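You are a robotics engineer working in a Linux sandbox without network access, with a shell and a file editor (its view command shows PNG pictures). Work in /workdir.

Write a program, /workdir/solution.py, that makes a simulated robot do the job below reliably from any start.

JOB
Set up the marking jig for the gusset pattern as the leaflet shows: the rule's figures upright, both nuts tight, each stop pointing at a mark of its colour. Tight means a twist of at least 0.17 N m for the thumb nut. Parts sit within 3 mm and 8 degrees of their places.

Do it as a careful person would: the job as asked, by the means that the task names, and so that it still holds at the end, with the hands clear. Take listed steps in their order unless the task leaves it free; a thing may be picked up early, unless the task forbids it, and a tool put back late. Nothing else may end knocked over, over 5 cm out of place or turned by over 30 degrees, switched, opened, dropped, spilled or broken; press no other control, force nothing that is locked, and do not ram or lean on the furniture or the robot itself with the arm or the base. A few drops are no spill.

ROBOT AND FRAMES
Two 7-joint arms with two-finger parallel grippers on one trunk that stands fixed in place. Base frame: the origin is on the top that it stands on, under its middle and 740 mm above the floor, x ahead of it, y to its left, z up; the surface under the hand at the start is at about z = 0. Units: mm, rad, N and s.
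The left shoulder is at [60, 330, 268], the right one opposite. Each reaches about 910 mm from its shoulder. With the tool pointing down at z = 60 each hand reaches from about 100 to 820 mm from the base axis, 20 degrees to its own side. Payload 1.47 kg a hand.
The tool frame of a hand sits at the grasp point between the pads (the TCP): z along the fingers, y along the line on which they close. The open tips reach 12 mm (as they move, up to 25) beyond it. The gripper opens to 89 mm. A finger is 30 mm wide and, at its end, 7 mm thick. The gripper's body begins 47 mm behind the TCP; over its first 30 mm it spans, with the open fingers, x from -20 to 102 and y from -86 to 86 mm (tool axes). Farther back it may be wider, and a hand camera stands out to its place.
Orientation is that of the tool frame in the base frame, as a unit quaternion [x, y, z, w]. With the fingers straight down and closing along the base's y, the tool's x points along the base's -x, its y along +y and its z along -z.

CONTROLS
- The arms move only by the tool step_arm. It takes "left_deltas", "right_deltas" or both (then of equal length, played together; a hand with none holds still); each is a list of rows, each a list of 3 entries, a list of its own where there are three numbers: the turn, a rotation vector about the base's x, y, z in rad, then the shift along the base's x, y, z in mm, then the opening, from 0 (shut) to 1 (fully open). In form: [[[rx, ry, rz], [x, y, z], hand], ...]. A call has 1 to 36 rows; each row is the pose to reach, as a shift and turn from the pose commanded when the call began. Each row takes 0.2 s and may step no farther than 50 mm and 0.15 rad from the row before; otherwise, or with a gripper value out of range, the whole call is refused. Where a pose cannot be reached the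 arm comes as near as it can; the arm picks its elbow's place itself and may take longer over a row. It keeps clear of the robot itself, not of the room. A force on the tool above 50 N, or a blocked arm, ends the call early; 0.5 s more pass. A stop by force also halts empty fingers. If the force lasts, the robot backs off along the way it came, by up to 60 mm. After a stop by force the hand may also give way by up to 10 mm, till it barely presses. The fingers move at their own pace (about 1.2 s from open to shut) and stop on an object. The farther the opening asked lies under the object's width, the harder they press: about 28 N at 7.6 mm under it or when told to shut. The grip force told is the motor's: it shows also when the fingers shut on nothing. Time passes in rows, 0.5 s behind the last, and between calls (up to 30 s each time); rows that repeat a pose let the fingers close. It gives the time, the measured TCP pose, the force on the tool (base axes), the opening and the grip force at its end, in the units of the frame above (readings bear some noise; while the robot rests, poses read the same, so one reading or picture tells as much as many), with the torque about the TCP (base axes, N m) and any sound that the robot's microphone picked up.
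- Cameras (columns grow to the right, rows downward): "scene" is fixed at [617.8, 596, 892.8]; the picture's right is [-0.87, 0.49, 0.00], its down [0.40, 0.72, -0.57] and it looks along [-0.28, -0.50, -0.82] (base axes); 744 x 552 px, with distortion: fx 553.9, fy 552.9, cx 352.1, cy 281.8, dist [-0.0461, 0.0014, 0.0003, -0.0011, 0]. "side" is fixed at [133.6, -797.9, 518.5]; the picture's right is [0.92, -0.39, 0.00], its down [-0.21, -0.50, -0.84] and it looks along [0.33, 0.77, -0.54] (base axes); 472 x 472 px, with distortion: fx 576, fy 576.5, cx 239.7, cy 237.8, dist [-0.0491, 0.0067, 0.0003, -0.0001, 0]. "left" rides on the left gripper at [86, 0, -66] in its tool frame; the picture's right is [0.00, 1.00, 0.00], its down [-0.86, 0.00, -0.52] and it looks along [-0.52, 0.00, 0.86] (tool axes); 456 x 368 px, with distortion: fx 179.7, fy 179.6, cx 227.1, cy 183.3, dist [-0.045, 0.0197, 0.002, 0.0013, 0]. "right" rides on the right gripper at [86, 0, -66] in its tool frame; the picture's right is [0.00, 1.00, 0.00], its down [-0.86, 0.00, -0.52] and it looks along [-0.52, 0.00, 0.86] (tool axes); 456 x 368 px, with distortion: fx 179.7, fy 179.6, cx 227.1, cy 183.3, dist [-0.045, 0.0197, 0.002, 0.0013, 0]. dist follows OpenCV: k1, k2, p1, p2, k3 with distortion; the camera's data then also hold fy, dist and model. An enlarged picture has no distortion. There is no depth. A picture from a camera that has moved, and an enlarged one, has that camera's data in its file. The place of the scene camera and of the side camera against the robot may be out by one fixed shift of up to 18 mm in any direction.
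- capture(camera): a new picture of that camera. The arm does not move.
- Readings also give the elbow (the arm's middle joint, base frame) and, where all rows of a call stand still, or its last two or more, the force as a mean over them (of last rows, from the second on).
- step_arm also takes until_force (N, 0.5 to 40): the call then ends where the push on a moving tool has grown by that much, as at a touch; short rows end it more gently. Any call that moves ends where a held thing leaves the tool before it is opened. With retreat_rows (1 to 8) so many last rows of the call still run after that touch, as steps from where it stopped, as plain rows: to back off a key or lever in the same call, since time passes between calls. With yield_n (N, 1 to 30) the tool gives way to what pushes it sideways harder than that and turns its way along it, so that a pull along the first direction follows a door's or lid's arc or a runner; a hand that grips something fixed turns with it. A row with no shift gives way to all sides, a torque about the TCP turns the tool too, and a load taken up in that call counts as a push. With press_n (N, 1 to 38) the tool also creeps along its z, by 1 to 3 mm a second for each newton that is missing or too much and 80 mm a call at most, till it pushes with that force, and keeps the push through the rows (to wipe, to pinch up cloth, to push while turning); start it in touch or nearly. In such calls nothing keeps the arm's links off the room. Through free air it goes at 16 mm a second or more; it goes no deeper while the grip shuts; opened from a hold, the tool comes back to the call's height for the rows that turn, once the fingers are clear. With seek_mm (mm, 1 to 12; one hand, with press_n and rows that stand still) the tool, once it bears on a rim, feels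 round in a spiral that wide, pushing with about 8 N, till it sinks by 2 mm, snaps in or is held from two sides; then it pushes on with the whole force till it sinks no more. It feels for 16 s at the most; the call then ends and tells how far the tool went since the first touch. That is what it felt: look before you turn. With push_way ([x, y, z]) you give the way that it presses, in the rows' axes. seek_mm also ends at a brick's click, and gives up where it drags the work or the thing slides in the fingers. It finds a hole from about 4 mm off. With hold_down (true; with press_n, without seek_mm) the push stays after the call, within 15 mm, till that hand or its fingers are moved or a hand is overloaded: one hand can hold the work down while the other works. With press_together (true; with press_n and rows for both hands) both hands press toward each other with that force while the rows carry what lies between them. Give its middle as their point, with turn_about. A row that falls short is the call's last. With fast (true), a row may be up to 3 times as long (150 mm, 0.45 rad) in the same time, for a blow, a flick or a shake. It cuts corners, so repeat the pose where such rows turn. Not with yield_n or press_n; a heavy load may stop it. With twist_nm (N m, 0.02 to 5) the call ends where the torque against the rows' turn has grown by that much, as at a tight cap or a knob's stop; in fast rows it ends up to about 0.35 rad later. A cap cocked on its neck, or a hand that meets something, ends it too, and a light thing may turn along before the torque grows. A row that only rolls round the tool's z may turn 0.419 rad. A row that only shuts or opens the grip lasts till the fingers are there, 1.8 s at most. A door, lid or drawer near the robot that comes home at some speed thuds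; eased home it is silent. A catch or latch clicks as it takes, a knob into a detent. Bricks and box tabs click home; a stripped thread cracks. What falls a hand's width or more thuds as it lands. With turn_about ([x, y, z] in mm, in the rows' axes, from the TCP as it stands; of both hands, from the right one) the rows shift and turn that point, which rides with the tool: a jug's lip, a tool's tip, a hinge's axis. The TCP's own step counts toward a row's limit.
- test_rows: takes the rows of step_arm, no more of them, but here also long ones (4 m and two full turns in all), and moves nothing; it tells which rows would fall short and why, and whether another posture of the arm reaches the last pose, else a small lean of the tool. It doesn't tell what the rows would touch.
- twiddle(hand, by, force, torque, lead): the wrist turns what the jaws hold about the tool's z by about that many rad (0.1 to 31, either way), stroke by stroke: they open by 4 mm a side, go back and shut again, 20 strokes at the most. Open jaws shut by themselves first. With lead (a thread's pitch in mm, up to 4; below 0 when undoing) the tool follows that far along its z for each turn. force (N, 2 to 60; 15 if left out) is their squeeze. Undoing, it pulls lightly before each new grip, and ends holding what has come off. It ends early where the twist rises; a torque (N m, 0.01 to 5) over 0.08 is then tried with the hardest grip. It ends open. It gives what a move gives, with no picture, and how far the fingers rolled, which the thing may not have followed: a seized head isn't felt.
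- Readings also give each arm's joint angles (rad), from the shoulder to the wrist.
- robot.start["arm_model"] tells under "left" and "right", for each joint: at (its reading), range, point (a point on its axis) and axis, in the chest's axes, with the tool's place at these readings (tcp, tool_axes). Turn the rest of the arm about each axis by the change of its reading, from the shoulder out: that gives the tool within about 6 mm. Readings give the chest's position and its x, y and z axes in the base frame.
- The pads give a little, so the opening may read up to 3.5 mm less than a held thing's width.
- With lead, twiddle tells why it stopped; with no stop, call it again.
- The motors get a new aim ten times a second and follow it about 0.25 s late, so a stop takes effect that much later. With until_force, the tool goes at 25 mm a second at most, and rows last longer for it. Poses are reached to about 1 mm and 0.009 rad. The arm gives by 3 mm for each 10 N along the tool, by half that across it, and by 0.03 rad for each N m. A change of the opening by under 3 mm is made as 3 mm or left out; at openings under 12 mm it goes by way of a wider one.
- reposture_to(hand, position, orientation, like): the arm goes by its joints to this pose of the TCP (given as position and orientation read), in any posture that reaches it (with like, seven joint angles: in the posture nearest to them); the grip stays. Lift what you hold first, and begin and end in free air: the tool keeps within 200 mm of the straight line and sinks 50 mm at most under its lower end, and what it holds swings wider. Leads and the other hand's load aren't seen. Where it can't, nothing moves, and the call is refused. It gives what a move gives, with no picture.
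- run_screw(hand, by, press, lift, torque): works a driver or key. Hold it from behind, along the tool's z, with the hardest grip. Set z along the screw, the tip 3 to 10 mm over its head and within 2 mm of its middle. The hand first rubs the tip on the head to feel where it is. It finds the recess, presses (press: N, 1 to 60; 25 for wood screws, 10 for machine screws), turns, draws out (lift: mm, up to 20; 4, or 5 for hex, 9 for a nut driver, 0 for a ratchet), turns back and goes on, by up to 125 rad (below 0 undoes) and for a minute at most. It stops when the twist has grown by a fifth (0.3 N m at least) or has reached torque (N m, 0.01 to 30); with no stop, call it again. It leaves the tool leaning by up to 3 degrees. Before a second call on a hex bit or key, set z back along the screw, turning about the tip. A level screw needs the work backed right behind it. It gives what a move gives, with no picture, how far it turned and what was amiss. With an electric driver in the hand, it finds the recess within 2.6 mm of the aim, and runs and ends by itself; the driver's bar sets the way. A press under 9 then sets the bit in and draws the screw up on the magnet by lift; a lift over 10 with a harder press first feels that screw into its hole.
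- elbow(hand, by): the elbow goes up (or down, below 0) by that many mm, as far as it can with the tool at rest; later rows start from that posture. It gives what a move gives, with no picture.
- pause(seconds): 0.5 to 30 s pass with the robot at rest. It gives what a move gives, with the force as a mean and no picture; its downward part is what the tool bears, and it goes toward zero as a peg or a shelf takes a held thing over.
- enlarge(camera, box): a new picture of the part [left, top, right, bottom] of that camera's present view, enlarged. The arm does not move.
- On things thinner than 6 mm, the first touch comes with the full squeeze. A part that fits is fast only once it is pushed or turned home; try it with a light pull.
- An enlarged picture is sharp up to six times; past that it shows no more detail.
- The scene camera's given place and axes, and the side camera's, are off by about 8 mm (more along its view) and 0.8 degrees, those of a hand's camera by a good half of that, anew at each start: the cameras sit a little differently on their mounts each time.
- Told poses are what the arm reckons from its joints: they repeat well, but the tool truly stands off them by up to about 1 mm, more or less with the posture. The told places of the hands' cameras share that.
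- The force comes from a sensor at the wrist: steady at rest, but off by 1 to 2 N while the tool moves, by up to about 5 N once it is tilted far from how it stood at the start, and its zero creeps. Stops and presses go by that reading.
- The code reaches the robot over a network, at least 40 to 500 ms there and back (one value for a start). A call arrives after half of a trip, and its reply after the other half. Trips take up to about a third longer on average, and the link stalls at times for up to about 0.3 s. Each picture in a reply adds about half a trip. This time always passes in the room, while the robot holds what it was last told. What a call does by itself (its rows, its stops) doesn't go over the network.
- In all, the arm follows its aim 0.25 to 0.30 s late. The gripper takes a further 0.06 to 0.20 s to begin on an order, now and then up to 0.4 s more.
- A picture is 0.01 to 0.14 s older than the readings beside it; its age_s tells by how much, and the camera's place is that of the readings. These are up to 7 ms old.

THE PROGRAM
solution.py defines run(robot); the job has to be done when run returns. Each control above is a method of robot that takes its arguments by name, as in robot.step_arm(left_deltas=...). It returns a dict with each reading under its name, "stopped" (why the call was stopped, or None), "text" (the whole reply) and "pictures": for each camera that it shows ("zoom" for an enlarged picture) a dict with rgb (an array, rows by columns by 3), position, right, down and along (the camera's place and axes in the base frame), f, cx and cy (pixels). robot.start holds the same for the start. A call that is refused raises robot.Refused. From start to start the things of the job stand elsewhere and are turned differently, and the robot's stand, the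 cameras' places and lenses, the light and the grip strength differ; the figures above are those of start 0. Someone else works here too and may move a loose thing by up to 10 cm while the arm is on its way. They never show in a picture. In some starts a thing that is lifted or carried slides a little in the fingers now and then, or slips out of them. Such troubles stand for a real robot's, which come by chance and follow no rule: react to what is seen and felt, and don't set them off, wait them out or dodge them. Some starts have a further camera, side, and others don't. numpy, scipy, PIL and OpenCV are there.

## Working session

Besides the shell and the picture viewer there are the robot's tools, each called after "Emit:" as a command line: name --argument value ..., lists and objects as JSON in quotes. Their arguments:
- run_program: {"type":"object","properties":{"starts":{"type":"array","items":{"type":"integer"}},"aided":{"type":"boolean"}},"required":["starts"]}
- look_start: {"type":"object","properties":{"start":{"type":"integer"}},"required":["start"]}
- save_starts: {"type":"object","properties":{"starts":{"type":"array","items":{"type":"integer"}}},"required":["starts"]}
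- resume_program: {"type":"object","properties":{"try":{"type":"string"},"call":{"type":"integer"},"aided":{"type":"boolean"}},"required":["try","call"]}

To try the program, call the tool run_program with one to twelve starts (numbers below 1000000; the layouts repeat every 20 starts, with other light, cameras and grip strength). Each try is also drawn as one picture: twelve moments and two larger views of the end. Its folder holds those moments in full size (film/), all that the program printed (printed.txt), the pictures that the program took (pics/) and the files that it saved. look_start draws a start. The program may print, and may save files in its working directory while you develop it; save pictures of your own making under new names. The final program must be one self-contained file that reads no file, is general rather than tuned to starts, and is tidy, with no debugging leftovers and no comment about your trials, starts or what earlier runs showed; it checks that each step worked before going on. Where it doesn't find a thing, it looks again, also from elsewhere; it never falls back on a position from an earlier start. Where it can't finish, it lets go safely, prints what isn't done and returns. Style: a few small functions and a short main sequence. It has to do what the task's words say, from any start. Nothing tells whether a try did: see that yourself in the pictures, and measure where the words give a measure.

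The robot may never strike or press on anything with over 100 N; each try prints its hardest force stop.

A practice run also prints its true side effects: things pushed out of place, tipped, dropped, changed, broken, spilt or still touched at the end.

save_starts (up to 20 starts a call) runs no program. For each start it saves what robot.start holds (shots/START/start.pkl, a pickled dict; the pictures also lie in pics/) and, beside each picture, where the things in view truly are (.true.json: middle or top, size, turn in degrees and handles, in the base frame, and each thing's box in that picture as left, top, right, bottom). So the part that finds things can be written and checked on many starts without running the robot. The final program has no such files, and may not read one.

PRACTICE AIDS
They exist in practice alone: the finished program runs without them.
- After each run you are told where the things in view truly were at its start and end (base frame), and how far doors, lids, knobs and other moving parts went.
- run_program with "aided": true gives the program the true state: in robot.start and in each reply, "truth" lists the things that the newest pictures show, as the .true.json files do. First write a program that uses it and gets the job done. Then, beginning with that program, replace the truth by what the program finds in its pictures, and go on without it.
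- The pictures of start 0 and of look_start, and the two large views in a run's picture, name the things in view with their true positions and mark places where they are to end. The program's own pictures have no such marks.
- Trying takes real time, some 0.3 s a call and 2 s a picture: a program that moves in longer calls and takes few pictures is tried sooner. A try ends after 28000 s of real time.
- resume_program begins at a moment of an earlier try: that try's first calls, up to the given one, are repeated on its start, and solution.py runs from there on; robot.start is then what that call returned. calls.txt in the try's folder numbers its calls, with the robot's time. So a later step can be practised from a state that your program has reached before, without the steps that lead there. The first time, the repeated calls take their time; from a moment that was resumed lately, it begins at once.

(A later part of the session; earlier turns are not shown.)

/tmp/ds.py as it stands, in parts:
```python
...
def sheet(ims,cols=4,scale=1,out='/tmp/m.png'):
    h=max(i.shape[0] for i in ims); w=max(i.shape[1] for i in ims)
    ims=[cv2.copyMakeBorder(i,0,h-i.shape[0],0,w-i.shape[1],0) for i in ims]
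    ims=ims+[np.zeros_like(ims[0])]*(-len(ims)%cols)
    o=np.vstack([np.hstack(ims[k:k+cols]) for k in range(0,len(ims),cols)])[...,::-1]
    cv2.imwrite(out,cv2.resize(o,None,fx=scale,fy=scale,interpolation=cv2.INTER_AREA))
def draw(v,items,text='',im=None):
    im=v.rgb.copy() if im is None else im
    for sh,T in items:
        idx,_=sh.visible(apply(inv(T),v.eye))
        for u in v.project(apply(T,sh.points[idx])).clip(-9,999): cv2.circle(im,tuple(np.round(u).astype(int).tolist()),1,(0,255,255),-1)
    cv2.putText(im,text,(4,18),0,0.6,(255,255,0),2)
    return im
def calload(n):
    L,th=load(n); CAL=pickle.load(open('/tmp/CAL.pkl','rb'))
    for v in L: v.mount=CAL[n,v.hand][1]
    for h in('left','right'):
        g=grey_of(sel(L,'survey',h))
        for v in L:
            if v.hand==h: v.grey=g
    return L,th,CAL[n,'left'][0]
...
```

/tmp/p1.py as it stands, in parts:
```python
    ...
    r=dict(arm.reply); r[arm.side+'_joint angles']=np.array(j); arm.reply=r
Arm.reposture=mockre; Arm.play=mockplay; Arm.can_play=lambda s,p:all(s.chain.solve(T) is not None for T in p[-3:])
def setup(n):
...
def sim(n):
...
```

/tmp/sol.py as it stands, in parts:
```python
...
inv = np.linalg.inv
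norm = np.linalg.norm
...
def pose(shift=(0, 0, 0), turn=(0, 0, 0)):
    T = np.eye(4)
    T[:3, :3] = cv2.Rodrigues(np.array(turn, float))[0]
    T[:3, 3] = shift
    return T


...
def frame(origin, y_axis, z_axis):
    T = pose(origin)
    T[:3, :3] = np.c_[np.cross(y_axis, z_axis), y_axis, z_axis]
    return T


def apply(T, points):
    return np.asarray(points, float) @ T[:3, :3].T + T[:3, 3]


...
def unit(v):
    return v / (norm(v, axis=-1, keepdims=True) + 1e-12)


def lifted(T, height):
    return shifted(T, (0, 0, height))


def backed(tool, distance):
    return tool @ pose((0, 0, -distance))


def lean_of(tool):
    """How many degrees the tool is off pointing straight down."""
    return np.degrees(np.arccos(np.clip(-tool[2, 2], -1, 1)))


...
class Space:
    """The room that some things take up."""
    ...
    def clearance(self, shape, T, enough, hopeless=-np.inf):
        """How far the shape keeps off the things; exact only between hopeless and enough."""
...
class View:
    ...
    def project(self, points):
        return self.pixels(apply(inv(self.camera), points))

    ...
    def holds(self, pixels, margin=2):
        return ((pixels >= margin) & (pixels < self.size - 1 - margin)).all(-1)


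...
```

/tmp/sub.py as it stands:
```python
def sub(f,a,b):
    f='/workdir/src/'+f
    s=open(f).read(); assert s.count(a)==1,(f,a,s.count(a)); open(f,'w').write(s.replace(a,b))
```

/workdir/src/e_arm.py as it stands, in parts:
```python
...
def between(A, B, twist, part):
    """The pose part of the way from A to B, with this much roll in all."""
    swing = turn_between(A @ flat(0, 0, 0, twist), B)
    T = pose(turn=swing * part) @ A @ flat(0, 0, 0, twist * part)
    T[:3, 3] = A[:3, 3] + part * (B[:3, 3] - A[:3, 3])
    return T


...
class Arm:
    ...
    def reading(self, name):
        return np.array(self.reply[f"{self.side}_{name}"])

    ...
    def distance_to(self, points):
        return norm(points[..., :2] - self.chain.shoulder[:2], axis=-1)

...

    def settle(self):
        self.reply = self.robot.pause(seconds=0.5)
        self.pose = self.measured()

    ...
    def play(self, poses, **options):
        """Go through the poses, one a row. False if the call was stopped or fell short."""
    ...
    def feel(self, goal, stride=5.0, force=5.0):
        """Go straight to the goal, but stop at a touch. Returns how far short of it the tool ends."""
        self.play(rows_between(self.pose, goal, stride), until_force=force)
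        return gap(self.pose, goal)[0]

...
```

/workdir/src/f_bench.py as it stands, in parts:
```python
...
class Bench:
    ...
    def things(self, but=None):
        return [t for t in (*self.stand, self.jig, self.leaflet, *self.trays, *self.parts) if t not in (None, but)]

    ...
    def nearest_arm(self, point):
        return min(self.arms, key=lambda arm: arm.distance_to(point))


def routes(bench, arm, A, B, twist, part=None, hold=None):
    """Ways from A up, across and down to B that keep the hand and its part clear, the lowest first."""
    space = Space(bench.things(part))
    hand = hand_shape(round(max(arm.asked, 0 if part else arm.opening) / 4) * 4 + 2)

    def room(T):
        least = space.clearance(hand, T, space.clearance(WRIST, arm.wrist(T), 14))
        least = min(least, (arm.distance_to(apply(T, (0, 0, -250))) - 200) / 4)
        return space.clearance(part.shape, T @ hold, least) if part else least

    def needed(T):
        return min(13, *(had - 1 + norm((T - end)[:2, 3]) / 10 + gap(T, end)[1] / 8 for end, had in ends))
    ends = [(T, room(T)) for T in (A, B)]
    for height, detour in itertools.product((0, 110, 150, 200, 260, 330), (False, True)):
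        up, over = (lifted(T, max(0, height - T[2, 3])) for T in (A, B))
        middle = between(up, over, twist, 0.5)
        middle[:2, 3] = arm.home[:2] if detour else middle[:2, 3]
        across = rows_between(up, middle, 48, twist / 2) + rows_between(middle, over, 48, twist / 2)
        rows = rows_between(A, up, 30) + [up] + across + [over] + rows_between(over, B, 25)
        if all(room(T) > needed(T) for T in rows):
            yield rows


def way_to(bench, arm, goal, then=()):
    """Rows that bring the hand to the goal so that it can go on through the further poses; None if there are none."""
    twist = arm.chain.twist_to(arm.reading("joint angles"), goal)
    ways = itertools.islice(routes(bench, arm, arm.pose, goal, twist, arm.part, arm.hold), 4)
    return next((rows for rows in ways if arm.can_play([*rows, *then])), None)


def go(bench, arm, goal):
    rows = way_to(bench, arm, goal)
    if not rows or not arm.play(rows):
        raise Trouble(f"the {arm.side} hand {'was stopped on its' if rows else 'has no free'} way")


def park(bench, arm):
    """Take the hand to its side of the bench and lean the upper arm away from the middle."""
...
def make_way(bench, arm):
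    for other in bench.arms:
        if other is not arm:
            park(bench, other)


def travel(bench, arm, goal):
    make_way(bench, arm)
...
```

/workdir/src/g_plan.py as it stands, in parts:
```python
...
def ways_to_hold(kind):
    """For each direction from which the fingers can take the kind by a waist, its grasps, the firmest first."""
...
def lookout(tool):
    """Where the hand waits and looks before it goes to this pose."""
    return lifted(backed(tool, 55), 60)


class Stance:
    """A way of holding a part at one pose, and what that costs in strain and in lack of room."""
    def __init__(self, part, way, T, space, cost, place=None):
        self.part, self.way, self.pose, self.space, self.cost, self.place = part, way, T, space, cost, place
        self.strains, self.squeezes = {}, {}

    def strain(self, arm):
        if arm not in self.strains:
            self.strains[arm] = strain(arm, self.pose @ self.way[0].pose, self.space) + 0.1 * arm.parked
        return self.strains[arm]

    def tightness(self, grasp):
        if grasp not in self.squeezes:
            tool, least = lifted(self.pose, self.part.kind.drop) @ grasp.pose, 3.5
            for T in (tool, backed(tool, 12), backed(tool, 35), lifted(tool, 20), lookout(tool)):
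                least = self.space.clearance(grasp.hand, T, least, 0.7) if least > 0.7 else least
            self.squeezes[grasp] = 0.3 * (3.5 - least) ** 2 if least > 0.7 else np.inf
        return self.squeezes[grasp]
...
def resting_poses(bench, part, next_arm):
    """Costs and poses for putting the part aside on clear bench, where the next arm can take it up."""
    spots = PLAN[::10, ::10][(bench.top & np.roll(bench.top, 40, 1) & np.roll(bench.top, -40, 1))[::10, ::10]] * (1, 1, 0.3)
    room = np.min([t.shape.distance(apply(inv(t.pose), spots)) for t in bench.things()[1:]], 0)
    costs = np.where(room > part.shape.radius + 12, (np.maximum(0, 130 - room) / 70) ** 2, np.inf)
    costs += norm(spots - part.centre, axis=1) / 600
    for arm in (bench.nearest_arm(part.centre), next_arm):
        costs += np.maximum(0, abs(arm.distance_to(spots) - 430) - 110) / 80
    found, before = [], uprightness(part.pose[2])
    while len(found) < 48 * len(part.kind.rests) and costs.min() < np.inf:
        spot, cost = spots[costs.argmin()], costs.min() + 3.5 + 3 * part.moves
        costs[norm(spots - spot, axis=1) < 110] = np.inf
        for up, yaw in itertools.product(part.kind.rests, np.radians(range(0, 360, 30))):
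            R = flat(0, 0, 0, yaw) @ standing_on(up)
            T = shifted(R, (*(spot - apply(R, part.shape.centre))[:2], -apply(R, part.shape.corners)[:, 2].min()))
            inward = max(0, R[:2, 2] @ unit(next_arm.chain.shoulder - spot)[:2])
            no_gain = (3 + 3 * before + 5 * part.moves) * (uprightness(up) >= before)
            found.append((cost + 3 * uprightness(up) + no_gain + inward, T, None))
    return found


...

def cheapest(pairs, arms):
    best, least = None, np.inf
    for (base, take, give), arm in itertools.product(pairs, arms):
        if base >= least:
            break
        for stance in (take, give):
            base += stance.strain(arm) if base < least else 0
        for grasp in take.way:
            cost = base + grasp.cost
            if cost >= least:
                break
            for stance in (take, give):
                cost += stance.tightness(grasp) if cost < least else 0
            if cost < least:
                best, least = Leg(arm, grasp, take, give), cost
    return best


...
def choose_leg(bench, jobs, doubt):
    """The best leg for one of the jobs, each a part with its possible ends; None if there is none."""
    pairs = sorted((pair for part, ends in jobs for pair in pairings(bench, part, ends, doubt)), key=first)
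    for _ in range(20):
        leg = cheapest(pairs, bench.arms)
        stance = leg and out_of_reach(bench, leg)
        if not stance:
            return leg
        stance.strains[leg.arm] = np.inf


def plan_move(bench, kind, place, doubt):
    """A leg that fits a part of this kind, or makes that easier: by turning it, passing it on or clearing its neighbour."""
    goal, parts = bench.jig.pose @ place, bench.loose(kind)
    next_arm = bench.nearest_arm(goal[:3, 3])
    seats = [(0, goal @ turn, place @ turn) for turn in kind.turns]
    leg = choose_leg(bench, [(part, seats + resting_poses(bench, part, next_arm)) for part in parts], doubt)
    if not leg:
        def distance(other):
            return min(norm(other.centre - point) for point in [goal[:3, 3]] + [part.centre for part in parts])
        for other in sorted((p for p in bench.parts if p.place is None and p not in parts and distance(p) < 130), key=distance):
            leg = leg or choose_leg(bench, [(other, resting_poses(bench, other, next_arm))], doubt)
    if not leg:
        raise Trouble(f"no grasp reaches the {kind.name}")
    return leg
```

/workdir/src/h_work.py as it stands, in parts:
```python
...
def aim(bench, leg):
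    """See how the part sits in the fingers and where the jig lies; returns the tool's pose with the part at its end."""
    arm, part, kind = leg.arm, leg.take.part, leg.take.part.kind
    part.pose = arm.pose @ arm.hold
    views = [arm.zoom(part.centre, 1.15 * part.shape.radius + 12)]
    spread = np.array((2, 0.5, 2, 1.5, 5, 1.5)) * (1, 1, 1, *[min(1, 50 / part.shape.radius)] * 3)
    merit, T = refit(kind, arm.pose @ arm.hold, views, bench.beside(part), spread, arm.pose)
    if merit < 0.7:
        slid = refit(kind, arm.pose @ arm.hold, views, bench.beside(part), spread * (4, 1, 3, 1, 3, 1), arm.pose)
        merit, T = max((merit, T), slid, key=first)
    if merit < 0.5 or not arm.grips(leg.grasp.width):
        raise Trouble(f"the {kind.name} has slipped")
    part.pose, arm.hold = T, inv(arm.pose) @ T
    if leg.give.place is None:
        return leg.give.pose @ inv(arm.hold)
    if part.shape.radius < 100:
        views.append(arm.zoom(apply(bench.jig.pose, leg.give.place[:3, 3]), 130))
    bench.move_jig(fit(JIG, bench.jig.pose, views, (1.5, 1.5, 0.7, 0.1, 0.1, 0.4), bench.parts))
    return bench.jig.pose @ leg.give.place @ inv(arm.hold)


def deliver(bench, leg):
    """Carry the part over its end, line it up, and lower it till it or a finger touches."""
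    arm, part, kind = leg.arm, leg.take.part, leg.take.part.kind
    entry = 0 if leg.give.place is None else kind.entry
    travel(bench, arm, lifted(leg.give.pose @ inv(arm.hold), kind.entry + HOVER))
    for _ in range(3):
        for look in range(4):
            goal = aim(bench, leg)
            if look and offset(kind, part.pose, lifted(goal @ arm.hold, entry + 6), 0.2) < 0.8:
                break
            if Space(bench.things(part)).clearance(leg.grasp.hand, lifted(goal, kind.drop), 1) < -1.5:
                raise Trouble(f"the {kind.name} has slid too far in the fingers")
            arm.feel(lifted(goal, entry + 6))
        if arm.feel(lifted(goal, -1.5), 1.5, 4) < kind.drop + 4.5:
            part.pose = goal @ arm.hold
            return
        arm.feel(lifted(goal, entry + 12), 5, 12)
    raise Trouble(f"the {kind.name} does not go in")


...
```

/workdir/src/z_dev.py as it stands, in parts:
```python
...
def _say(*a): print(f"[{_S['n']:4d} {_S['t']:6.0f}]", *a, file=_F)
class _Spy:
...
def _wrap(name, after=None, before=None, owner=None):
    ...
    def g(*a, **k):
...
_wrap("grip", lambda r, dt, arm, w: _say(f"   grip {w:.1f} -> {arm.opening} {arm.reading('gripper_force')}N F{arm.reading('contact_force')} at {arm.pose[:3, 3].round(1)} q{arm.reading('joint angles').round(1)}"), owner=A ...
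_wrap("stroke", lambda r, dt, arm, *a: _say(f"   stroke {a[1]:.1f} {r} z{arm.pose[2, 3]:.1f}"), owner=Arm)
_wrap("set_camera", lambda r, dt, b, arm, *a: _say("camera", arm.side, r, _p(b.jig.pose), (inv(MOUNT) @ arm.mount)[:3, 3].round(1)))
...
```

```bash
cd /workdir; export OMP_NUM_THREADS=1 OPENBLAS_NUM_THREADS=1; grep -l "elbow" runs/01[0-4]*/calls.txt; cat > /tmp/e1.py <<'E'
import sys; sys.path.insert(0,'/tmp')
from sub import sub
sub('f_bench.py','''        least = min(least, (arm.distance_to(apply(T, (0, 0, -250))) - 200) / 4)
''','''        least = min(least, (arm.distance_to(apply(T, (0, 0, -250))) - 185) / 3)
''')
sub('f_bench.py','''    for height, detour in itertools.product((0, 110, 150, 200, 260, 330), (False, True)):
        up, over = (lifted(T, max(0, height - T[2, 3])) for T in (A, B))
        middle = between(up, over, twist, 0.5)
        middle[:2, 3] = arm.home[:2] if detour else middle[:2, 3]
''','''    detours = [None, arm.home[:2], (400, 330 * arm.outward), (330, 60 * arm.outward)]
    for height, detour in itertools.product((0, 110, 150, 200, 260, 330), detours):
        up, over = (lifted(T, max(0, height - T[2, 3])) for T in (A, B))
        middle = between(up, over, twist, 0.5)
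        if detour is not None:
            middle = frame((*detour, middle[2, 3]), unit(np.cross(-Z, middle[:3, 0])), -Z)
''')
sub('f_bench.py','''def go(bench, arm, goal):
    rows = way_to(bench, arm, goal)
    if not rows or not arm.play(rows):
''','''def go(bench, arm, goal):
    rows = way_to(bench, arm, goal)
    if not rows:
        arm.raise_elbow()
        rows = way_to(bench, arm, goal)
    if not rows or not arm.play(rows):
''')
sub('f_bench.py','''        if other is not arm:
            park(bench, other)
''','''        if other is not arm:
            park(bench, other)
    if arm.parked:
        arm.raise_elbow()
''')
sub('e_arm.py','''    def settle(self):
''','''    def raise_elbow(self):
        with contextlib.suppress(self.robot.Refused):
            self.robot.elbow(hand=self.side, by=300)
        self.parked = False
        self.settle()

    def settle(self):
''')
sub('h_work.py','''        if arm.feel(lifted(goal, -1.5), 1.5, 4) < kind.drop + 4.5:
''','''        if lower(arm, lifted(goal, -1.5), kind.drop + 4.5):
''')
sub('h_work.py','''def deliver(bench, leg):
''','''def lower(arm, goal, slack):
    """Lower the hand to within the slack of the goal's height; after a touch, go on from where it has given way to."""
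    for force in (4, 6, 9):
        if arm.feel(goal, 1.5, force) < slack:
            return True
        goal = lifted(arm.pose, goal[2, 3] - arm.pose[2, 3])
    return False


def deliver(bench, leg):
''')
sub('h_work.py','''(2, 0.5, 2, 1.5, 5, 1.5)''','''(2, 0.5, 2, 1, 2, 1)''')
sub('h_work.py','''spread * (4, 1, 3, 1, 3, 1)''','''spread * (4, 1, 3, 1.5, 7, 1.5)''')
sub('z_dev.py','''_wrap("stroke",''','''_wrap("raise_elbow", lambda r, dt, arm: _say(f"   elbow {arm.side} q{arm.reading('joint angles').round(1)} {arm.reading('elbow')}"), owner=Arm)
_wrap("stroke",''')
E
python /tmp/e1.py; sed -i 's/^Arm.reposture=mockre;/Arm.raise_elbow=lambda s:(mockre(s,s.chain.solve(s.pose)),setattr(s,"parked",False)); Arm.reposture=mockre;/' /tmp/p1.py
(python /tmp/p1.py 2 10 > /tmp/o1.txt 2>&1 &) ; python /tmp/p1.py 3 11 > /tmp/o2.txt 2>&1; sleep 20; cat /tmp/o1.txt /tmp/o2.txt
```

```text
== start 2 [333. 148.] 155
  rule        l up   0 w 30.0 gc-0.0 lean  0>  0 str 0.8 0.1 tight 0.3 0.1 SEAT 0.4s
  nut         l up  90 w 24.0 gc1.5 lean 30> 60 str 0.0 0.3 tight 0.3 1.1 rest [604. 400.   0.] up0 5.1s
  nut         l up   0 w 24.0 gc-0.0 lean  0>  0 str 0.0 0.0 tight 0.3 0.0 SEAT 0.4s
  fence       l up  84 w 17.7 gc1.1 lean  8>  0 str 1.0 0.0 tight 0.6 0.0 rest [227. -19.  11.] up90 4.3s
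  fence       r up  90 w 55.5 gc1.7 lean 30> 60 str 0.7 0.5 tight 0.3 0.2 SEAT 0.9s
  pattern     l up   0 w 58.0 gc-0.0 lean  0>  0 str 0.4 0.3 tight 0.0 0.3 SEAT 0.3s
  red stop    l up   0 w 19.5 gc0.0 lean  0>  0 str 0.0 0.0 tight 0.5 0.0 SEAT 1.4s
  red stop    l up   0 w 15.6 gc0.3 lean  0>  0 str 0.0 0.0 tight 0.3 0.0 SEAT 0.5s
  red stop    r up   0 w 19.5 gc0.0 lean  0>  0 str 0.1 0.1 tight 0.5 0.0 SEAT 0.3s
  yellow stop r up   0 w 19.5 gc0.0 lean  0>  0 str 0.1 0.0 tight 0.5 0.0 SEAT 1.2s
  yellow stop r up 180 w 15.6 gc2.0 lean 60> 30 str 1.1 0.0 tight 1.1 1.7 rest [247. -18.  10.] up90 7.6s
  yellow stop l up  90 w 15.6 gc1.4 lean 30> 60 str 0.1 2.6 tight 1.7 0.0 SEAT 1.0s
  blue stop   r up   0 w 19.5 gc0.0 lean  0>  0 str 0.1 0.1 tight 0.5 0.0 SEAT 1.3s
  blue stop   r up   0 w 19.5 gc0.0 lean  0>  0 str 0.0 0.1 tight 0.5 0.0 SEAT 0.3s
  try square  r up   0 w 13.2 gc0.2 lean 10> 10 str 1.1 0.0 tight 0.3 0.0 SEAT 1.0s
  weight      l up   0 w 19.2 gc-0.0 lean  0>  0 str 0.1 0.1 tight 0.3 0.0 SEAT 3.1s
  weight      l up   0 w 19.2 gc-0.0 lean 10> 10 str 0.0 0.7 tight 0.3 0.0 SEAT 3.1s
  pencil      r up   0 w  7.4 gc-0.0 lean 20> 20 str 0.1 0.1 tight 0.3 0.0 SEAT 1.3s
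  legs 18 rows [539, 508]
== start 10 [277. 141.] 166
  rule        l up   0 w 30.0 gc-0.0 lean  0>  0 str 0.3 0.5 tight 0.3 0.1 SEAT 0.1s
  nut         l up   0 w 24.0 gc0.3 lean  0>  0 str 0.0 0.0 tight 0.3 0.0 SEAT 0.3s
  fence       l up  22 w 55.5 gc0.5 lean 24> 10 str 0.5 0.0 tight 0.3 0.1 SEAT 0.9s
  pattern     l up   0 w 58.0 gc-0.0 lean  0>  0 str 0.3 0.7 tight 0.0 0.3 SEAT 0.1s
  red stop    l up   0 w 19.5 gc0.0 lean  0>  0 str 0.0 0.0 tight 0.5 0.0 SEAT 0.7s
  red stop    l up   0 w 15.6 gc0.3 lean  0>  0 str 0.0 0.0 tight 0.3 0.0 SEAT 0.6s
  red stop    r up   0 w 19.5 gc0.0 lean  0>  0 str 0.2 0.1 tight 0.5 0.0 SEAT 0.4s
  yellow stop r up   0 w 19.5 gc0.2 lean  0>  0 str 0.0 0.0 tight 0.5 0.0 SEAT 0.7s
  yellow stop r up   0 w 19.5 gc0.0 lean  0>  0 str 0.0 0.0 tight 0.5 0.0 SEAT 0.2s
  blue stop   r up  38 w 19.5 gc0.2 lean 38>  0 str 0.0 0.0 tight 0.5 0.0 SEAT 1.8s
  blue stop   r up 180 w 15.6 gc0.8 lean  0>  0 str 0.0 0.0 tight 0.3 0.0 rest [129.  40.  20.] up180 11.2s
  blue stop   r up 180 w 15.6 gc0.4 lean 10> 10 str 0.0 0.3 tight 0.3 0.0 rest [386. 316.  20.] up180 4.4s
  blue stop   l up 180 w 15.6 gc1.4 lean 30> 60 str 0.5 1.6 tight 1.7 0.1 rest [444. 384.  10.] up90 4.4s
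  blue stop   r up  90 w 15.6 gc0.7 lean 40> 50 str 0.2 0.3 tight 0.3 0.0 rest [422. 284.  12.] up0 1.7s
  blue stop   r up   0 w 19.5 gc0.3 lean 10> 10 str 0.0 0.1 tight 0.3 0.0 SEAT 0.4s
  try square  r up   0 w 13.2 gc0.0 lean  0>  0 str 0.6 0.0 tight 0.3 0.0 SEAT 0.3s
  weight      r up   0 w 19.2 gc-0.0 lean  0>  0 str 0.2 0.0 tight 0.3 0.0 SEAT 3.0s
  weight      r up   0 w 19.2 gc-0.0 lean 10> 10 str 0.9 0.0 tight 0.3 0.0 SEAT 3.5s
  XX pencil no grasp reaches the pencil
  legs 18 rows [394, 498]
== start 3 [364. 259.] 2
  rule        l up   0 w 30.0 gc-0.0 lean  0>  0 str 0.1 0.4 tight 0.3 0.1 SEAT 0.4s
  nut         l up   0 w 24.0 gc0.0 lean  0>  0 str 0.0 0.0 tight 0.3 0.0 rest [584. 500.   0.] up0 1.3s
  nut         l up   0 w 24.0 gc0.0 lean  0>  0 str 0.0 0.0 tight 0.3 0.0 rest [324. 100.   0.] up0 1.0s
  nut         r up   0 w 24.0 gc-0.0 lean  0>  0 str 0.1 0.1 tight 0.3 0.0 SEAT 0.6s
  fence       l up   0 w 55.5 gc0.8 lean 20> 20 str 0.1 1.0 tight 0.3 0.0 SEAT 1.0s
  pattern     l up   0 w 58.0 gc-0.0 lean  0>  0 str 0.0 0.3 tight 0.0 0.3 SEAT 0.3s
  red stop    r up   0 w 19.5 gc0.0 lean  0>  0 str 0.1 0.2 tight 0.5 0.0 SEAT 1.2s
  red stop    r up  90 w 19.5 gc1.3 lean 30> 60 str 0.0 0.7 tight 0.9 0.0 rest [324.  95.  12.] up0 4.0s
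  red stop    r up   0 w 19.5 gc0.0 lean  0>  0 str 0.0 0.2 tight 0.5 0.0 SEAT 0.4s
  yellow stop r up   0 w 15.6 gc0.1 lean  0>  0 str 0.0 0.0 tight 0.3 0.0 rest [320. 102.  12.] up0 23.9s
  blue stop   l up  90 w 19.5 gc1.6 lean 40> 50 str 0.4 0.1 tight 0.3 0.0 rest [182.  84.  12.] up0 24.2s
  yellow stop l up   0 w 15.6 gc0.1 lean  0>  0 str 0.0 0.0 tight 0.3 0.0 rest [128. -22.  12.] up0 21.9s
  XX red stop no grasp reaches the red stop
  yellow stop r up   0 w 19.5 gc0.2 lean  0>  0 str 0.1 0.1 tight 0.5 0.0 SEAT 0.8s
  yellow stop l up   0 w 15.6 gc0.3 lean  0>  0 str 0.1 0.1 tight 0.3 0.0 SEAT 0.5s
  blue stop   r up   0 w 19.5 gc0.3 lean 10> 10 str 0.1 0.1 tight 0.3 0.0 SEAT 0.5s
  blue stop   r up  90 w 31.8 gc1.0 lean  0>  0 str 0.0 0.0 tight 0.3 0.0 rest [320. 105.   8.] up90 3.2s
  blue stop   r up  90 w 19.5 gc1.5 lean 50> 40 str 0.0 0.2 tight 0.3 0.0 rest [420. 118.  12.] up0 2.6s
  blue stop   l up   0 w 15.6 gc0.3 lean  0>  0 str 0.1 0.1 tight 0.3 0.0 SEAT 0.3s
  try square  l up   0 w 13.2 gc0.0 lean  0>  0 str 0.0 0.0 tight 0.3 0.0 SEAT 0.7s
  weight      r up   0 w 19.2 gc-0.0 lean  0>  0 str 0.1 0.1 tight 0.3 0.0 SEAT 3.6s
  weight      l up   0 w 19.2 gc-0.0 lean  0>  0 str 0.1 0.1 tight 0.3 0.0 SEAT 1.5s
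  pencil      l up   0 w  7.4 gc-0.0 lean 10> 10 str 0.7 0.0 tight 0.3 0.0 SEAT 1.7s
  legs 22 rows [548, 594]
== start 11 [268.  89.] 41
  rule        l up   0 w 30.0 gc-0.0 lean  0>  0 str 0.6 0.5 tight 0.3 0.1 SEAT 0.1s
  nut         l up   0 w 24.0 gc-0.0 lean  0>  0 str 0.2 0.0 tight 0.3 0.0 SEAT 0.7s
  fence       l up   0 w 55.5 gc0.4 lean  0>  0 str 1.0 0.0 tight 0.3 0.0 SEAT 0.4s
  pattern     l up   0 w 58.0 gc-0.0 lean  0>  0 str 0.1 0.0 tight 0.0 0.3 SEAT 0.1s
  red stop    r up   0 w 19.5 gc0.0 lean  0>  0 str 0.1 0.1 tight 0.5 0.0 SEAT 0.6s
  red stop    r up   0 w 15.6 gc0.3 lean  0>  0 str 0.7 0.0 tight 0.3 0.0 SEAT 0.5s
  red stop    r up 180 w 15.6 gc1.4 lean 30> 60 str 0.0 1.7 tight 0.9 0.1 rest [364. -56.  10.] up90 5.7s
  red stop    r up  90 w 15.6 gc1.4 lean 30> 60 str 0.2 1.0 tight 1.7 0.0 SEAT 0.6s
  yellow stop r up   0 w 19.5 gc0.0 lean  0>  0 str 0.3 0.0 tight 0.5 0.0 SEAT 0.4s
  yellow stop r up  90 w 19.5 gc1.3 lean 50> 40 str 0.4 0.0 tight 0.3 0.0 rest [364. -55.  12.] up0 1.9s
  yellow stop r up   0 w 19.5 gc0.0 lean  0>  0 str 0.0 0.0 tight 0.5 0.0 SEAT 0.3s
  blue stop   r up   0 w 19.5 gc0.3 lean 10> 10 str 0.0 0.3 tight 0.3 0.0 SEAT 0.7s
  blue stop   l up  90 w 19.5 gc1.6 lean 30> 60 str 0.1 0.5 tight 2.3 0.0 rest [408. -62.  12.] up0 2.0s
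  blue stop   r up   0 w 15.6 gc0.3 lean  0>  0 str 0.1 0.1 tight 0.3 0.0 SEAT 0.4s
  try square  l up   0 w 13.2 gc0.0 lean  0>  0 str 0.1 0.3 tight 0.3 0.0 SEAT 0.3s
  weight      l up   0 w 19.2 gc-0.0 lean  0>  0 str 0.0 0.0 tight 0.3 0.0 SEAT 2.6s
  weight      l up   0 w 19.2 gc-0.0 lean 10> 10 str 0.0 0.0 tight 0.3 0.0 SEAT 1.4s
  pencil      r up   0 w  7.4 gc-0.0 lean 10> 10 str 0.1 0.1 tight 0.3 0.0 SEAT 0.6s
  legs 18 rows [468, 574]
```

```bash
cd /workdir; export OMP_NUM_THREADS=1 OPENBLAS_NUM_THREADS=1; cat > /tmp/e1.py <<'E'
import sys; sys.path.insert(0,'/tmp')
from sub import sub
sub('g_plan.py','''        if arm not in self.strains:
            self.strains[arm] = strain(arm, self.pose @ self.way[0].pose, self.space) + 0.1 * arm.parked
        return self.strains[arm]
''','''        if arm not in self.strains:
            cost = strain(arm, self.tool, self.space) + 0.1 * arm.parked
            self.strains[arm] = max(cost, strain(arm, lookout(self.tool), self.space)) if cost < np.inf else cost
        return self.strains[arm]

    def likeness(self, other):
        """1 for stances in which the tool stands the same, down to 0 for those that differ much."""
        same_place = norm(self.tool[:3, 3] - other.tool[:3, 3]) < 60
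        return same_place * max(0, (self.tool[:3, :3] * other.tool[:3, :3]).sum() - 2)
''')
sub('g_plan.py','''        self.strains, self.squeezes = {}, {}
''','''        self.tool, self.strains, self.squeezes = T @ way[0].pose, {}, {}
''')
sub('g_plan.py','''def cheapest(pairs, arms):
''','''def cheapest(pairs, arms, refused):
    """The leg that costs least; it costs more to stand as an arm was already found not to get."""
''')
sub('g_plan.py','''            base += stance.strain(arm) if base < least else 0
''','''            base += stance.strain(arm) + 3 * sum(map(stance.likeness, refused[arm])) if base < least else 0
''')
sub('g_plan.py','''    for _ in range(20):
        leg = cheapest(pairs, bench.arms)
''','''    refused = {arm: [] for arm in bench.arms}
    for _ in range(20):
        leg = cheapest(pairs, bench.arms, refused)
''')
sub('g_plan.py','''        stance.strains[leg.arm] = np.inf
''','''        stance.strains[leg.arm] = np.inf
        refused[leg.arm].append(stance)
''')
sub('g_plan.py','''    next_arm = bench.nearest_arm(goal[:3, 3])
''','''    next_arm = bench.handiest_arm(goal[:3, 3])
''')
sub('g_plan.py','''    for arm in (bench.nearest_arm(part.centre), next_arm):
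''','''    costs += np.maximum(0, 260 - spots[:, 0]) / 50
    for arm in (bench.handiest_arm(part.centre), next_arm):
''')
sub('f_bench.py','''        return min(self.arms, key=lambda arm: arm.distance_to(point))
''','''        return min(self.arms, key=lambda arm: arm.distance_to(point))

    def handiest_arm(self, point):
        return min(self.arms, key=lambda arm: abs(arm.distance_to(point) - 430))
''')
E
python /tmp/e1.py
(python /tmp/p1.py 10 14 > /tmp/o1.txt 2>&1 &) ; python /tmp/p1.py 3 4 > /tmp/o2.txt 2>&1; sleep 20; cat /tmp/o1.txt /tmp/o2.txt | grep -v "lean  0>  0.*SEAT"
```

```text
== start 10 [277. 141.] 166
  fence       l up  22 w 55.5 gc0.5 lean 24> 10 str 0.5 0.0 tight 0.3 0.1 SEAT 2.0s
  blue stop   r up  38 w 19.5 gc0.2 lean 38>  0 str 0.0 0.0 tight 0.5 0.0 SEAT 2.4s
  blue stop   r up 180 w 15.6 gc0.8 lean  0>  0 str 0.0 0.0 tight 0.3 0.0 rest [ 584. -235.   20.] up180 15.4s
  blue stop   r up 180 w 15.6 gc1.4 lean 30> 60 str 0.0 0.4 tight 1.7 0.1 rest [ 566. -143.   10.] up90 6.9s
  blue stop   r up  90 w 15.6 gc0.7 lean 40> 50 str 0.0 0.3 tight 0.3 0.0 rest [ 584. -255.   12.] up0 1.9s
  weight      r up   0 w 19.2 gc-0.0 lean 10> 10 str 0.9 0.0 tight 0.3 0.0 SEAT 5.1s
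  XX pencil no grasp reaches the pencil
  legs 17 rows [308, 493]
== start 14 [334. 176.] 175
  nut         l up  20 w 24.0 gc0.1 lean 20>  0 str 0.0 0.0 tight 0.3 0.0 SEAT 0.4s
  fence       l up  45 w 55.5 gc1.0 lean 38> 10 str 0.0 0.1 tight 0.3 0.0 SEAT 0.5s
  red stop    r up 109 w 19.5 gc1.6 lean 49> 60 str 0.2 0.5 tight 0.9 0.0 rest [ 589. -340.   12.] up0 1.7s
  yellow stop r up  18 w 19.5 gc0.0 lean 18>  0 str 0.0 0.1 tight 0.5 0.0 SEAT 0.5s
  weight      r up   0 w 19.2 gc-0.0 lean 10> 10 str 0.5 0.1 tight 0.3 0.0 SEAT 5.2s
  pencil      r up   0 w  7.4 gc-0.0 lean 20> 20 str 0.1 0.0 tight 0.3 0.0 SEAT 1.3s
  legs 16 rows [401, 382]
== start 3 [364. 259.] 2
  nut         l up   0 w 24.0 gc0.0 lean  0>  0 str 0.0 0.0 tight 0.3 0.0 rest [324. 100.   0.] up0 1.1s
  fence       l up   0 w 55.5 gc0.8 lean 20> 20 str 0.1 1.0 tight 0.3 0.0 SEAT 1.1s
  red stop    r up  90 w 19.5 gc1.3 lean 30> 60 str 0.0 0.8 tight 0.9 0.0 rest [324.  95.  12.] up0 5.9s
  yellow stop r up   0 w 15.6 gc0.1 lean  0>  0 str 0.0 0.0 tight 0.3 0.0 rest [320. 102.  12.] up0 41.9s
  blue stop   l up  90 w 19.5 gc1.6 lean 40> 50 str 0.4 0.1 tight 0.3 0.0 rest [406. 104.  12.] up0 43.7s
  yellow stop l up   0 w 15.6 gc0.1 lean  0>  0 str 0.0 0.1 tight 0.3 0.0 rest [246.  56.  12.] up0 39.9s
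  XX red stop no grasp reaches the red stop
  blue stop   l up  90 w 19.5 gc0.6 lean  0>  0 str 0.2 0.1 tight 0.4 0.0 rest [330. 101.   8.] up90 2.5s
  blue stop   r up  90 w 19.5 gc1.5 lean 60> 30 str 3.8 0.6 tight 2.1 0.1 SEAT 2.1s
  pencil      l up   0 w  7.4 gc-0.0 lean 10> 10 str 0.7 0.0 tight 0.3 0.0 SEAT 1.8s
  legs 20 rows [606, 538]
== start 4 [317.  20.] -95
  fence       r up  90 w 55.5 gc0.9 lean 10> 10 str 0.1 0.1 tight 0.3 0.0 rest [465. -23.  11.] up90 1.6s
  fence       r up  90 w 55.5 gc1.7 lean 30> 60 str 0.0 2.6 tight 0.3 0.2 SEAT 0.9s
  red stop    l up   0 w 19.5 gc0.3 lean 10> 10 str 0.0 0.0 tight 0.3 0.0 SEAT 0.8s
  red stop    r up 180 w 15.6 gc1.0 lean  0>  0 str 0.0 0.0 tight 0.3 0.0 rest [ 584. -195.   20.] up180 10.3s
  red stop    r up 180 w 15.6 gc1.4 lean 30> 60 str 0.0 0.9 tight 1.7 0.1 rest [466. -83.  10.] up90 8.4s
  red stop    r up  90 w 15.6 gc0.7 lean 30> 60 str 0.0 0.4 tight 0.3 0.1 rest [ 582. -196.   12.] up0 3.5s
  weight      l up   0 w 19.2 gc-0.0 lean 20> 20 str 0.1 0.1 tight 0.3 0.0 SEAT 2.3s
  pencil      r up   0 w  7.4 gc-0.0 lean 10> 10 str 0.1 0.3 tight 0.3 0.0 SEAT 2.6s
  legs 19 rows [319, 626]
```

```bash
cd /workdir; export OMP_NUM_THREADS=1 OPENBLAS_NUM_THREADS=1; cat > /tmp/p2.py <<'E'
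exec(open('/tmp/p1.py').read().split("if __name__")[0])
_o=out_of_reach
def out_of_reach(b,leg):
    r=_o(b,leg)
    if r: 
        print('    refused',leg.arm.side,'take' if r is leg.take else 'give',r.tool[:3,3].round(),'lean',round(lean_of(r.tool)),'x',r.tool[:3,0].round(1),round(r.strain(leg.arm),1))
        _o.n=getattr(_o,'n',0)+1
        if _o.n>25: sys.exit()
    return r
_c=choose_leg
def choose_leg(b,jobs,d):
    r=_c(b,jobs,d)
    if not r: 
        print('    none for',[(p.kind.name,p.pose[:3,3].round(),p.pose[:3,2].round(2)) for p,_ in jobs])
        pickle.dump([(p.kind.name,p.pose,p.place) for p in b.parts],open('/tmp/st.pkl','wb')); sys.exit()
    return r
sim(int(sys.argv[1]))
E
python /tmp/p2.py 3
```

```text
Traceback (most recent call last):
  File "/tmp/p2.py", line 1, in <module>
    exec(open('/tmp/p1.py').read().split("if __name__")[0])
    ~~~~^^^^^^^^^^^^^^^^^^^^^^^^^^^^^^^^^^^^^^^^^^^^^^^^^^^
  File "<string>", line 1
    exec(open('/tmp/a3.py').read().split("
                                         ^
SyntaxError: unterminated string literal (detected at line 1)
```

```bash
cd /workdir; export OMP_NUM_THREADS=1 OPENBLAS_NUM_THREADS=1; sed -i '1s/.*/exec(open("\/tmp\/p1.py").read().rsplit("if __name__",1)[0])/' /tmp/p2.py; python /tmp/p2.py 3
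```

```text
== start 3 [364. 259.] 2
  rule        l up   0 w 30.0 gc-0.0 lean  0>  0 str 0.1 0.4 tight 0.3 0.1 SEAT 0.4s
  nut         l up   0 w 24.0 gc0.0 lean  0>  0 str 0.0 0.0 tight 0.3 0.0 rest [324. 100.   0.] up0 1.1s
  nut         r up   0 w 24.0 gc-0.0 lean  0>  0 str 0.1 0.1 tight 0.3 0.0 SEAT 0.7s
  fence       l up   0 w 55.5 gc0.8 lean 20> 20 str 0.1 1.0 tight 0.3 0.0 SEAT 1.1s
  pattern     l up   0 w 58.0 gc-0.0 lean  0>  0 str 0.0 0.3 tight 0.0 0.3 SEAT 0.3s
  red stop    r up   0 w 19.5 gc0.0 lean  0>  0 str 0.1 0.2 tight 0.5 0.0 SEAT 1.3s
  red stop    r up  90 w 19.5 gc1.3 lean 30> 60 str 0.0 0.8 tight 0.9 0.0 rest [324.  95.  12.] up0 5.6s
  red stop    r up   0 w 19.5 gc0.0 lean  0>  0 str 0.0 0.4 tight 0.5 0.0 SEAT 0.5s
    none for [('red stop', array([428., -29.,  15.]), array([-0.98, -0.18,  0.  ]))]
```

```bash
cd /workdir; export OMP_NUM_THREADS=1 OPENBLAS_NUM_THREADS=1; cat > /tmp/p3.py <<'E'
exec(open("/tmp/p1.py").read().rsplit("if __name__",1)[0])
b=setup(3); L,th,J=calload(3)
p=[p for p in b.parts if norm(p.pose[:2,3]-(428,-29))<5][0]
print(p.pose.round(2)); print(b.leaflet.pose[:3,3],b.trays[1].pose.round(2), inv(b.trays[1].pose)@p.pose)
vs=[v for v in L if 'stop' in v.tag and v.holds(v.project(p.centre),60)]
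vs=sorted(vs,key=lambda v:-v.f)[:3]
sheet([draw(v,[(p.shape,p.pose)]) for v in vs]+[draw(v,[(b.trays[1].shape,b.trays[1].pose)]+[(q.shape,q.pose) for q in b.parts]) for v in sel(L,'tray','right')[:3]],3,1)
sp=Space(b.things())
for way in ways_to_hold(p.kind):
    T=p.pose@way[0].pose
    if lean_of(T)<62:
        s=Stance(p,way,p.pose,sp,0)
        c=max(min(sp.clearance(g.hand,X,3.5) for X in (p.pose@g.pose,backed(p.pose@g.pose,12),backed(p.pose@g.pose,35),lifted(p.pose@g.pose,20),lookout(p.pose@g.pose))) for g in way[::3])
        print(way[0].width,round(lean_of(T)),T[:3,0].round(1),round(c,1),[round(s.strain(a),1) for a in b.arms])
E
python /tmp/p3.py
```

```text
[[ 0.0000e+00 -1.8000e-01 -9.8000e-01  4.2763e+02]
 [ 0.0000e+00  9.8000e-01 -1.8000e-01 -2.9440e+01]
 [ 1.0000e+00 -0.0000e+00  0.0000e+00  1.4810e+01]
 [ 0.0000e+00  0.0000e+00  0.0000e+00  1.0000e+00]]
[578.49890027 198.06045466   0.        ] [[ 9.8000e-01 -1.8000e-01  0.0000e+00  3.6533e+02]
 [ 1.8000e-01  9.8000e-01 -0.0000e+00 -8.9520e+01]
 [-0.0000e+00  0.0000e+00  1.0000e+00 -1.4000e-01]
 [ 0.0000e+00  0.0000e+00  0.0000e+00  1.0000e+00]] [[-2.03634755e-03  7.35711573e-04 -9.99997656e-01  7.20929373e+01]
 [ 7.39805471e-04  9.99999457e-01  7.34206393e-04  4.78518607e+01]
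 [ 9.99997653e-01 -7.38308637e-04 -2.03689073e-03  1.50669498e+01]
 [ 0.00000000e+00  0.00000000e+00  0.00000000e+00  1.00000000e+00]]
19.5 60 [-0.5 -0.1 -0.9] -18.8 [np.float64(0.2), np.float64(0.6)]
19.5 60 [0.5 0.1 0.9] -5.9 [np.float64(1.4), np.float64(2.7)]
19.5 50 [-0.6 -0.1 -0.8] -9.5 [np.float64(0.2), np.float64(0.5)]
19.5 50 [0.6 0.1 0.8] -4.5 [np.float64(0.7), np.float64(2.0)]
19.5 40 [-0.8 -0.1 -0.6] -3.2 [np.float64(0.1), np.float64(0.4)]
19.5 40 [0.8 0.1 0.6] -3.2 [np.float64(0.4), np.float64(1.0)]
19.5 30 [-0.9 -0.2 -0.5] -1.8 [np.float64(0.0), np.float64(0.5)]
19.5 30 [0.9 0.2 0.5] -1.8 [np.float64(0.2), np.float64(0.7)]
19.5 20 [-0.9 -0.2 -0.3] -0.5 [np.float64(0.0), np.float64(0.4)]
19.5 20 [0.9 0.2 0.3] -0.5 [np.float64(0.0), np.float64(0.4)]
19.5 10 [-1.  -0.2 -0.2] -1.6 [np.float64(0.1), np.float64(0.4)]
19.5 10 [1.  0.2 0.2] -1.6 [np.float64(0.0), np.float64(0.1)]
19.5 0 [-1.  -0.2  0. ] -2.4 [np.float64(0.2), np.float64(0.9)]
19.5 0 [ 1.   0.2 -0. ] -3.2 [np.float64(0.0), np.float64(0.0)]
19.5 10 [-1.  -0.2  0.2] -2.0 [np.float64(0.3), np.float64(1.4)]
19.5 10 [ 1.   0.2 -0.2] -2.0 [np.float64(0.0), np.float64(0.0)]
19.5 20 [-0.9 -0.2  0.3] -2.3 [np.float64(0.3), np.float64(1.7)]
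19.5 20 [ 0.9  0.2 -0.3] -2.3 [np.float64(0.0), np.float64(0.0)]
19.5 30 [-0.9 -0.2  0.5] -0.4 [np.float64(0.6), np.float64(1.8)]
19.5 30 [ 0.9  0.2 -0.5] -0.4 [np.float64(0.0), np.float64(0.0)]
19.5 40 [-0.8 -0.1  0.6] -1.5 [np.float64(0.7), np.float64(1.9)]
19.5 40 [ 0.8  0.1 -0.6] -1.5 [np.float64(0.0), np.float64(0.0)]
19.5 50 [-0.6 -0.1  0.8] -2.6 [inf, inf]
19.5 50 [ 0.6  0.1 -0.8] -2.6 [inf, inf]
19.5 60 [-0.5 -0.1  0.9] -45.1 [inf, inf]
19.5 60 [ 0.5  0.1 -0.9] -44.4 [inf, inf]
31.8 60 [ 0.1 -0.5 -0.9] -20.1 [inf, np.float64(0.2)]
31.8 60 [-0.1  0.5  0.9] -9.1 [inf, np.float64(1.5)]
31.8 50 [ 0.1 -0.6 -0.8] -8.8 [inf, np.float64(0.2)]
31.8 50 [-0.1  0.6  0.8] -8.8 [inf, np.float64(0.9)]
31.8 40 [ 0.1 -0.8 -0.6] -7.2 [np.float64(0.5), np.float64(0.1)]
31.8 40 [-0.1  0.8  0.6] -7.2 [np.float64(1.7), np.float64(0.4)]
31.8 30 [ 0.2 -0.9 -0.5] -7.6 [np.float64(0.0), np.float64(0.0)]
31.8 30 [-0.2  0.9  0.5] -7.6 [np.float64(1.5), np.float64(0.2)]
31.8 20 [ 0.2 -0.9 -0.3] -9.9 [np.float64(0.0), np.float64(0.0)]
31.8 20 [-0.2  0.9  0.3] -9.9 [np.float64(1.3), np.float64(0.1)]
31.8 10 [ 0.2 -1.  -0.2] -6.9 [np.float64(0.0), np.float64(0.1)]
31.8 10 [-0.2  1.   0.2] -6.9 [np.float64(1.0), np.float64(0.0)]
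31.8 0 [ 0.2 -1.   0. ] -7.1 [np.float64(0.0), np.float64(0.2)]
31.8 0 [-0.2  1.  -0. ] -7.1 [np.float64(0.5), np.float64(0.0)]
31.8 10 [ 0.2 -1.   0.2] -6.9 [np.float64(0.0), np.float64(0.3)]
31.8 10 [-0.2  1.  -0.2] -6.9 [np.float64(0.3), np.float64(0.0)]
31.8 20 [ 0.2 -0.9  0.3] -9.9 [np.float64(0.2), np.float64(0.3)]
31.8 20 [-0.2  0.9 -0.3] -9.9 [np.float64(0.3), np.float64(0.0)]
31.8 30 [ 0.2 -0.9  0.5] -7.6 [np.float64(0.4), np.float64(0.5)]
31.8 30 [-0.2  0.9 -0.5] -7.6 [np.float64(0.3), np.float64(0.0)]
31.8 40 [ 0.1 -0.8  0.6] -7.2 [np.float64(0.6), np.float64(0.8)]
31.8 40 [-0.1  0.8 -0.6] -7.2 [np.float64(0.3), np.float64(0.0)]
31.8 50 [ 0.1 -0.6  0.8] -8.8 [np.float64(1.4), np.float64(0.9)]
31.8 50 [-0.1  0.6 -0.8] -8.8 [np.float64(0.4), np.float64(0.0)]
31.8 60 [ 0.1 -0.5  0.9] -9.1 [np.float64(2.2), np.float64(1.0)]
31.8 60 [-0.1  0.5 -0.9] -13.5 [np.float64(0.4), np.float64(0.0)]
```

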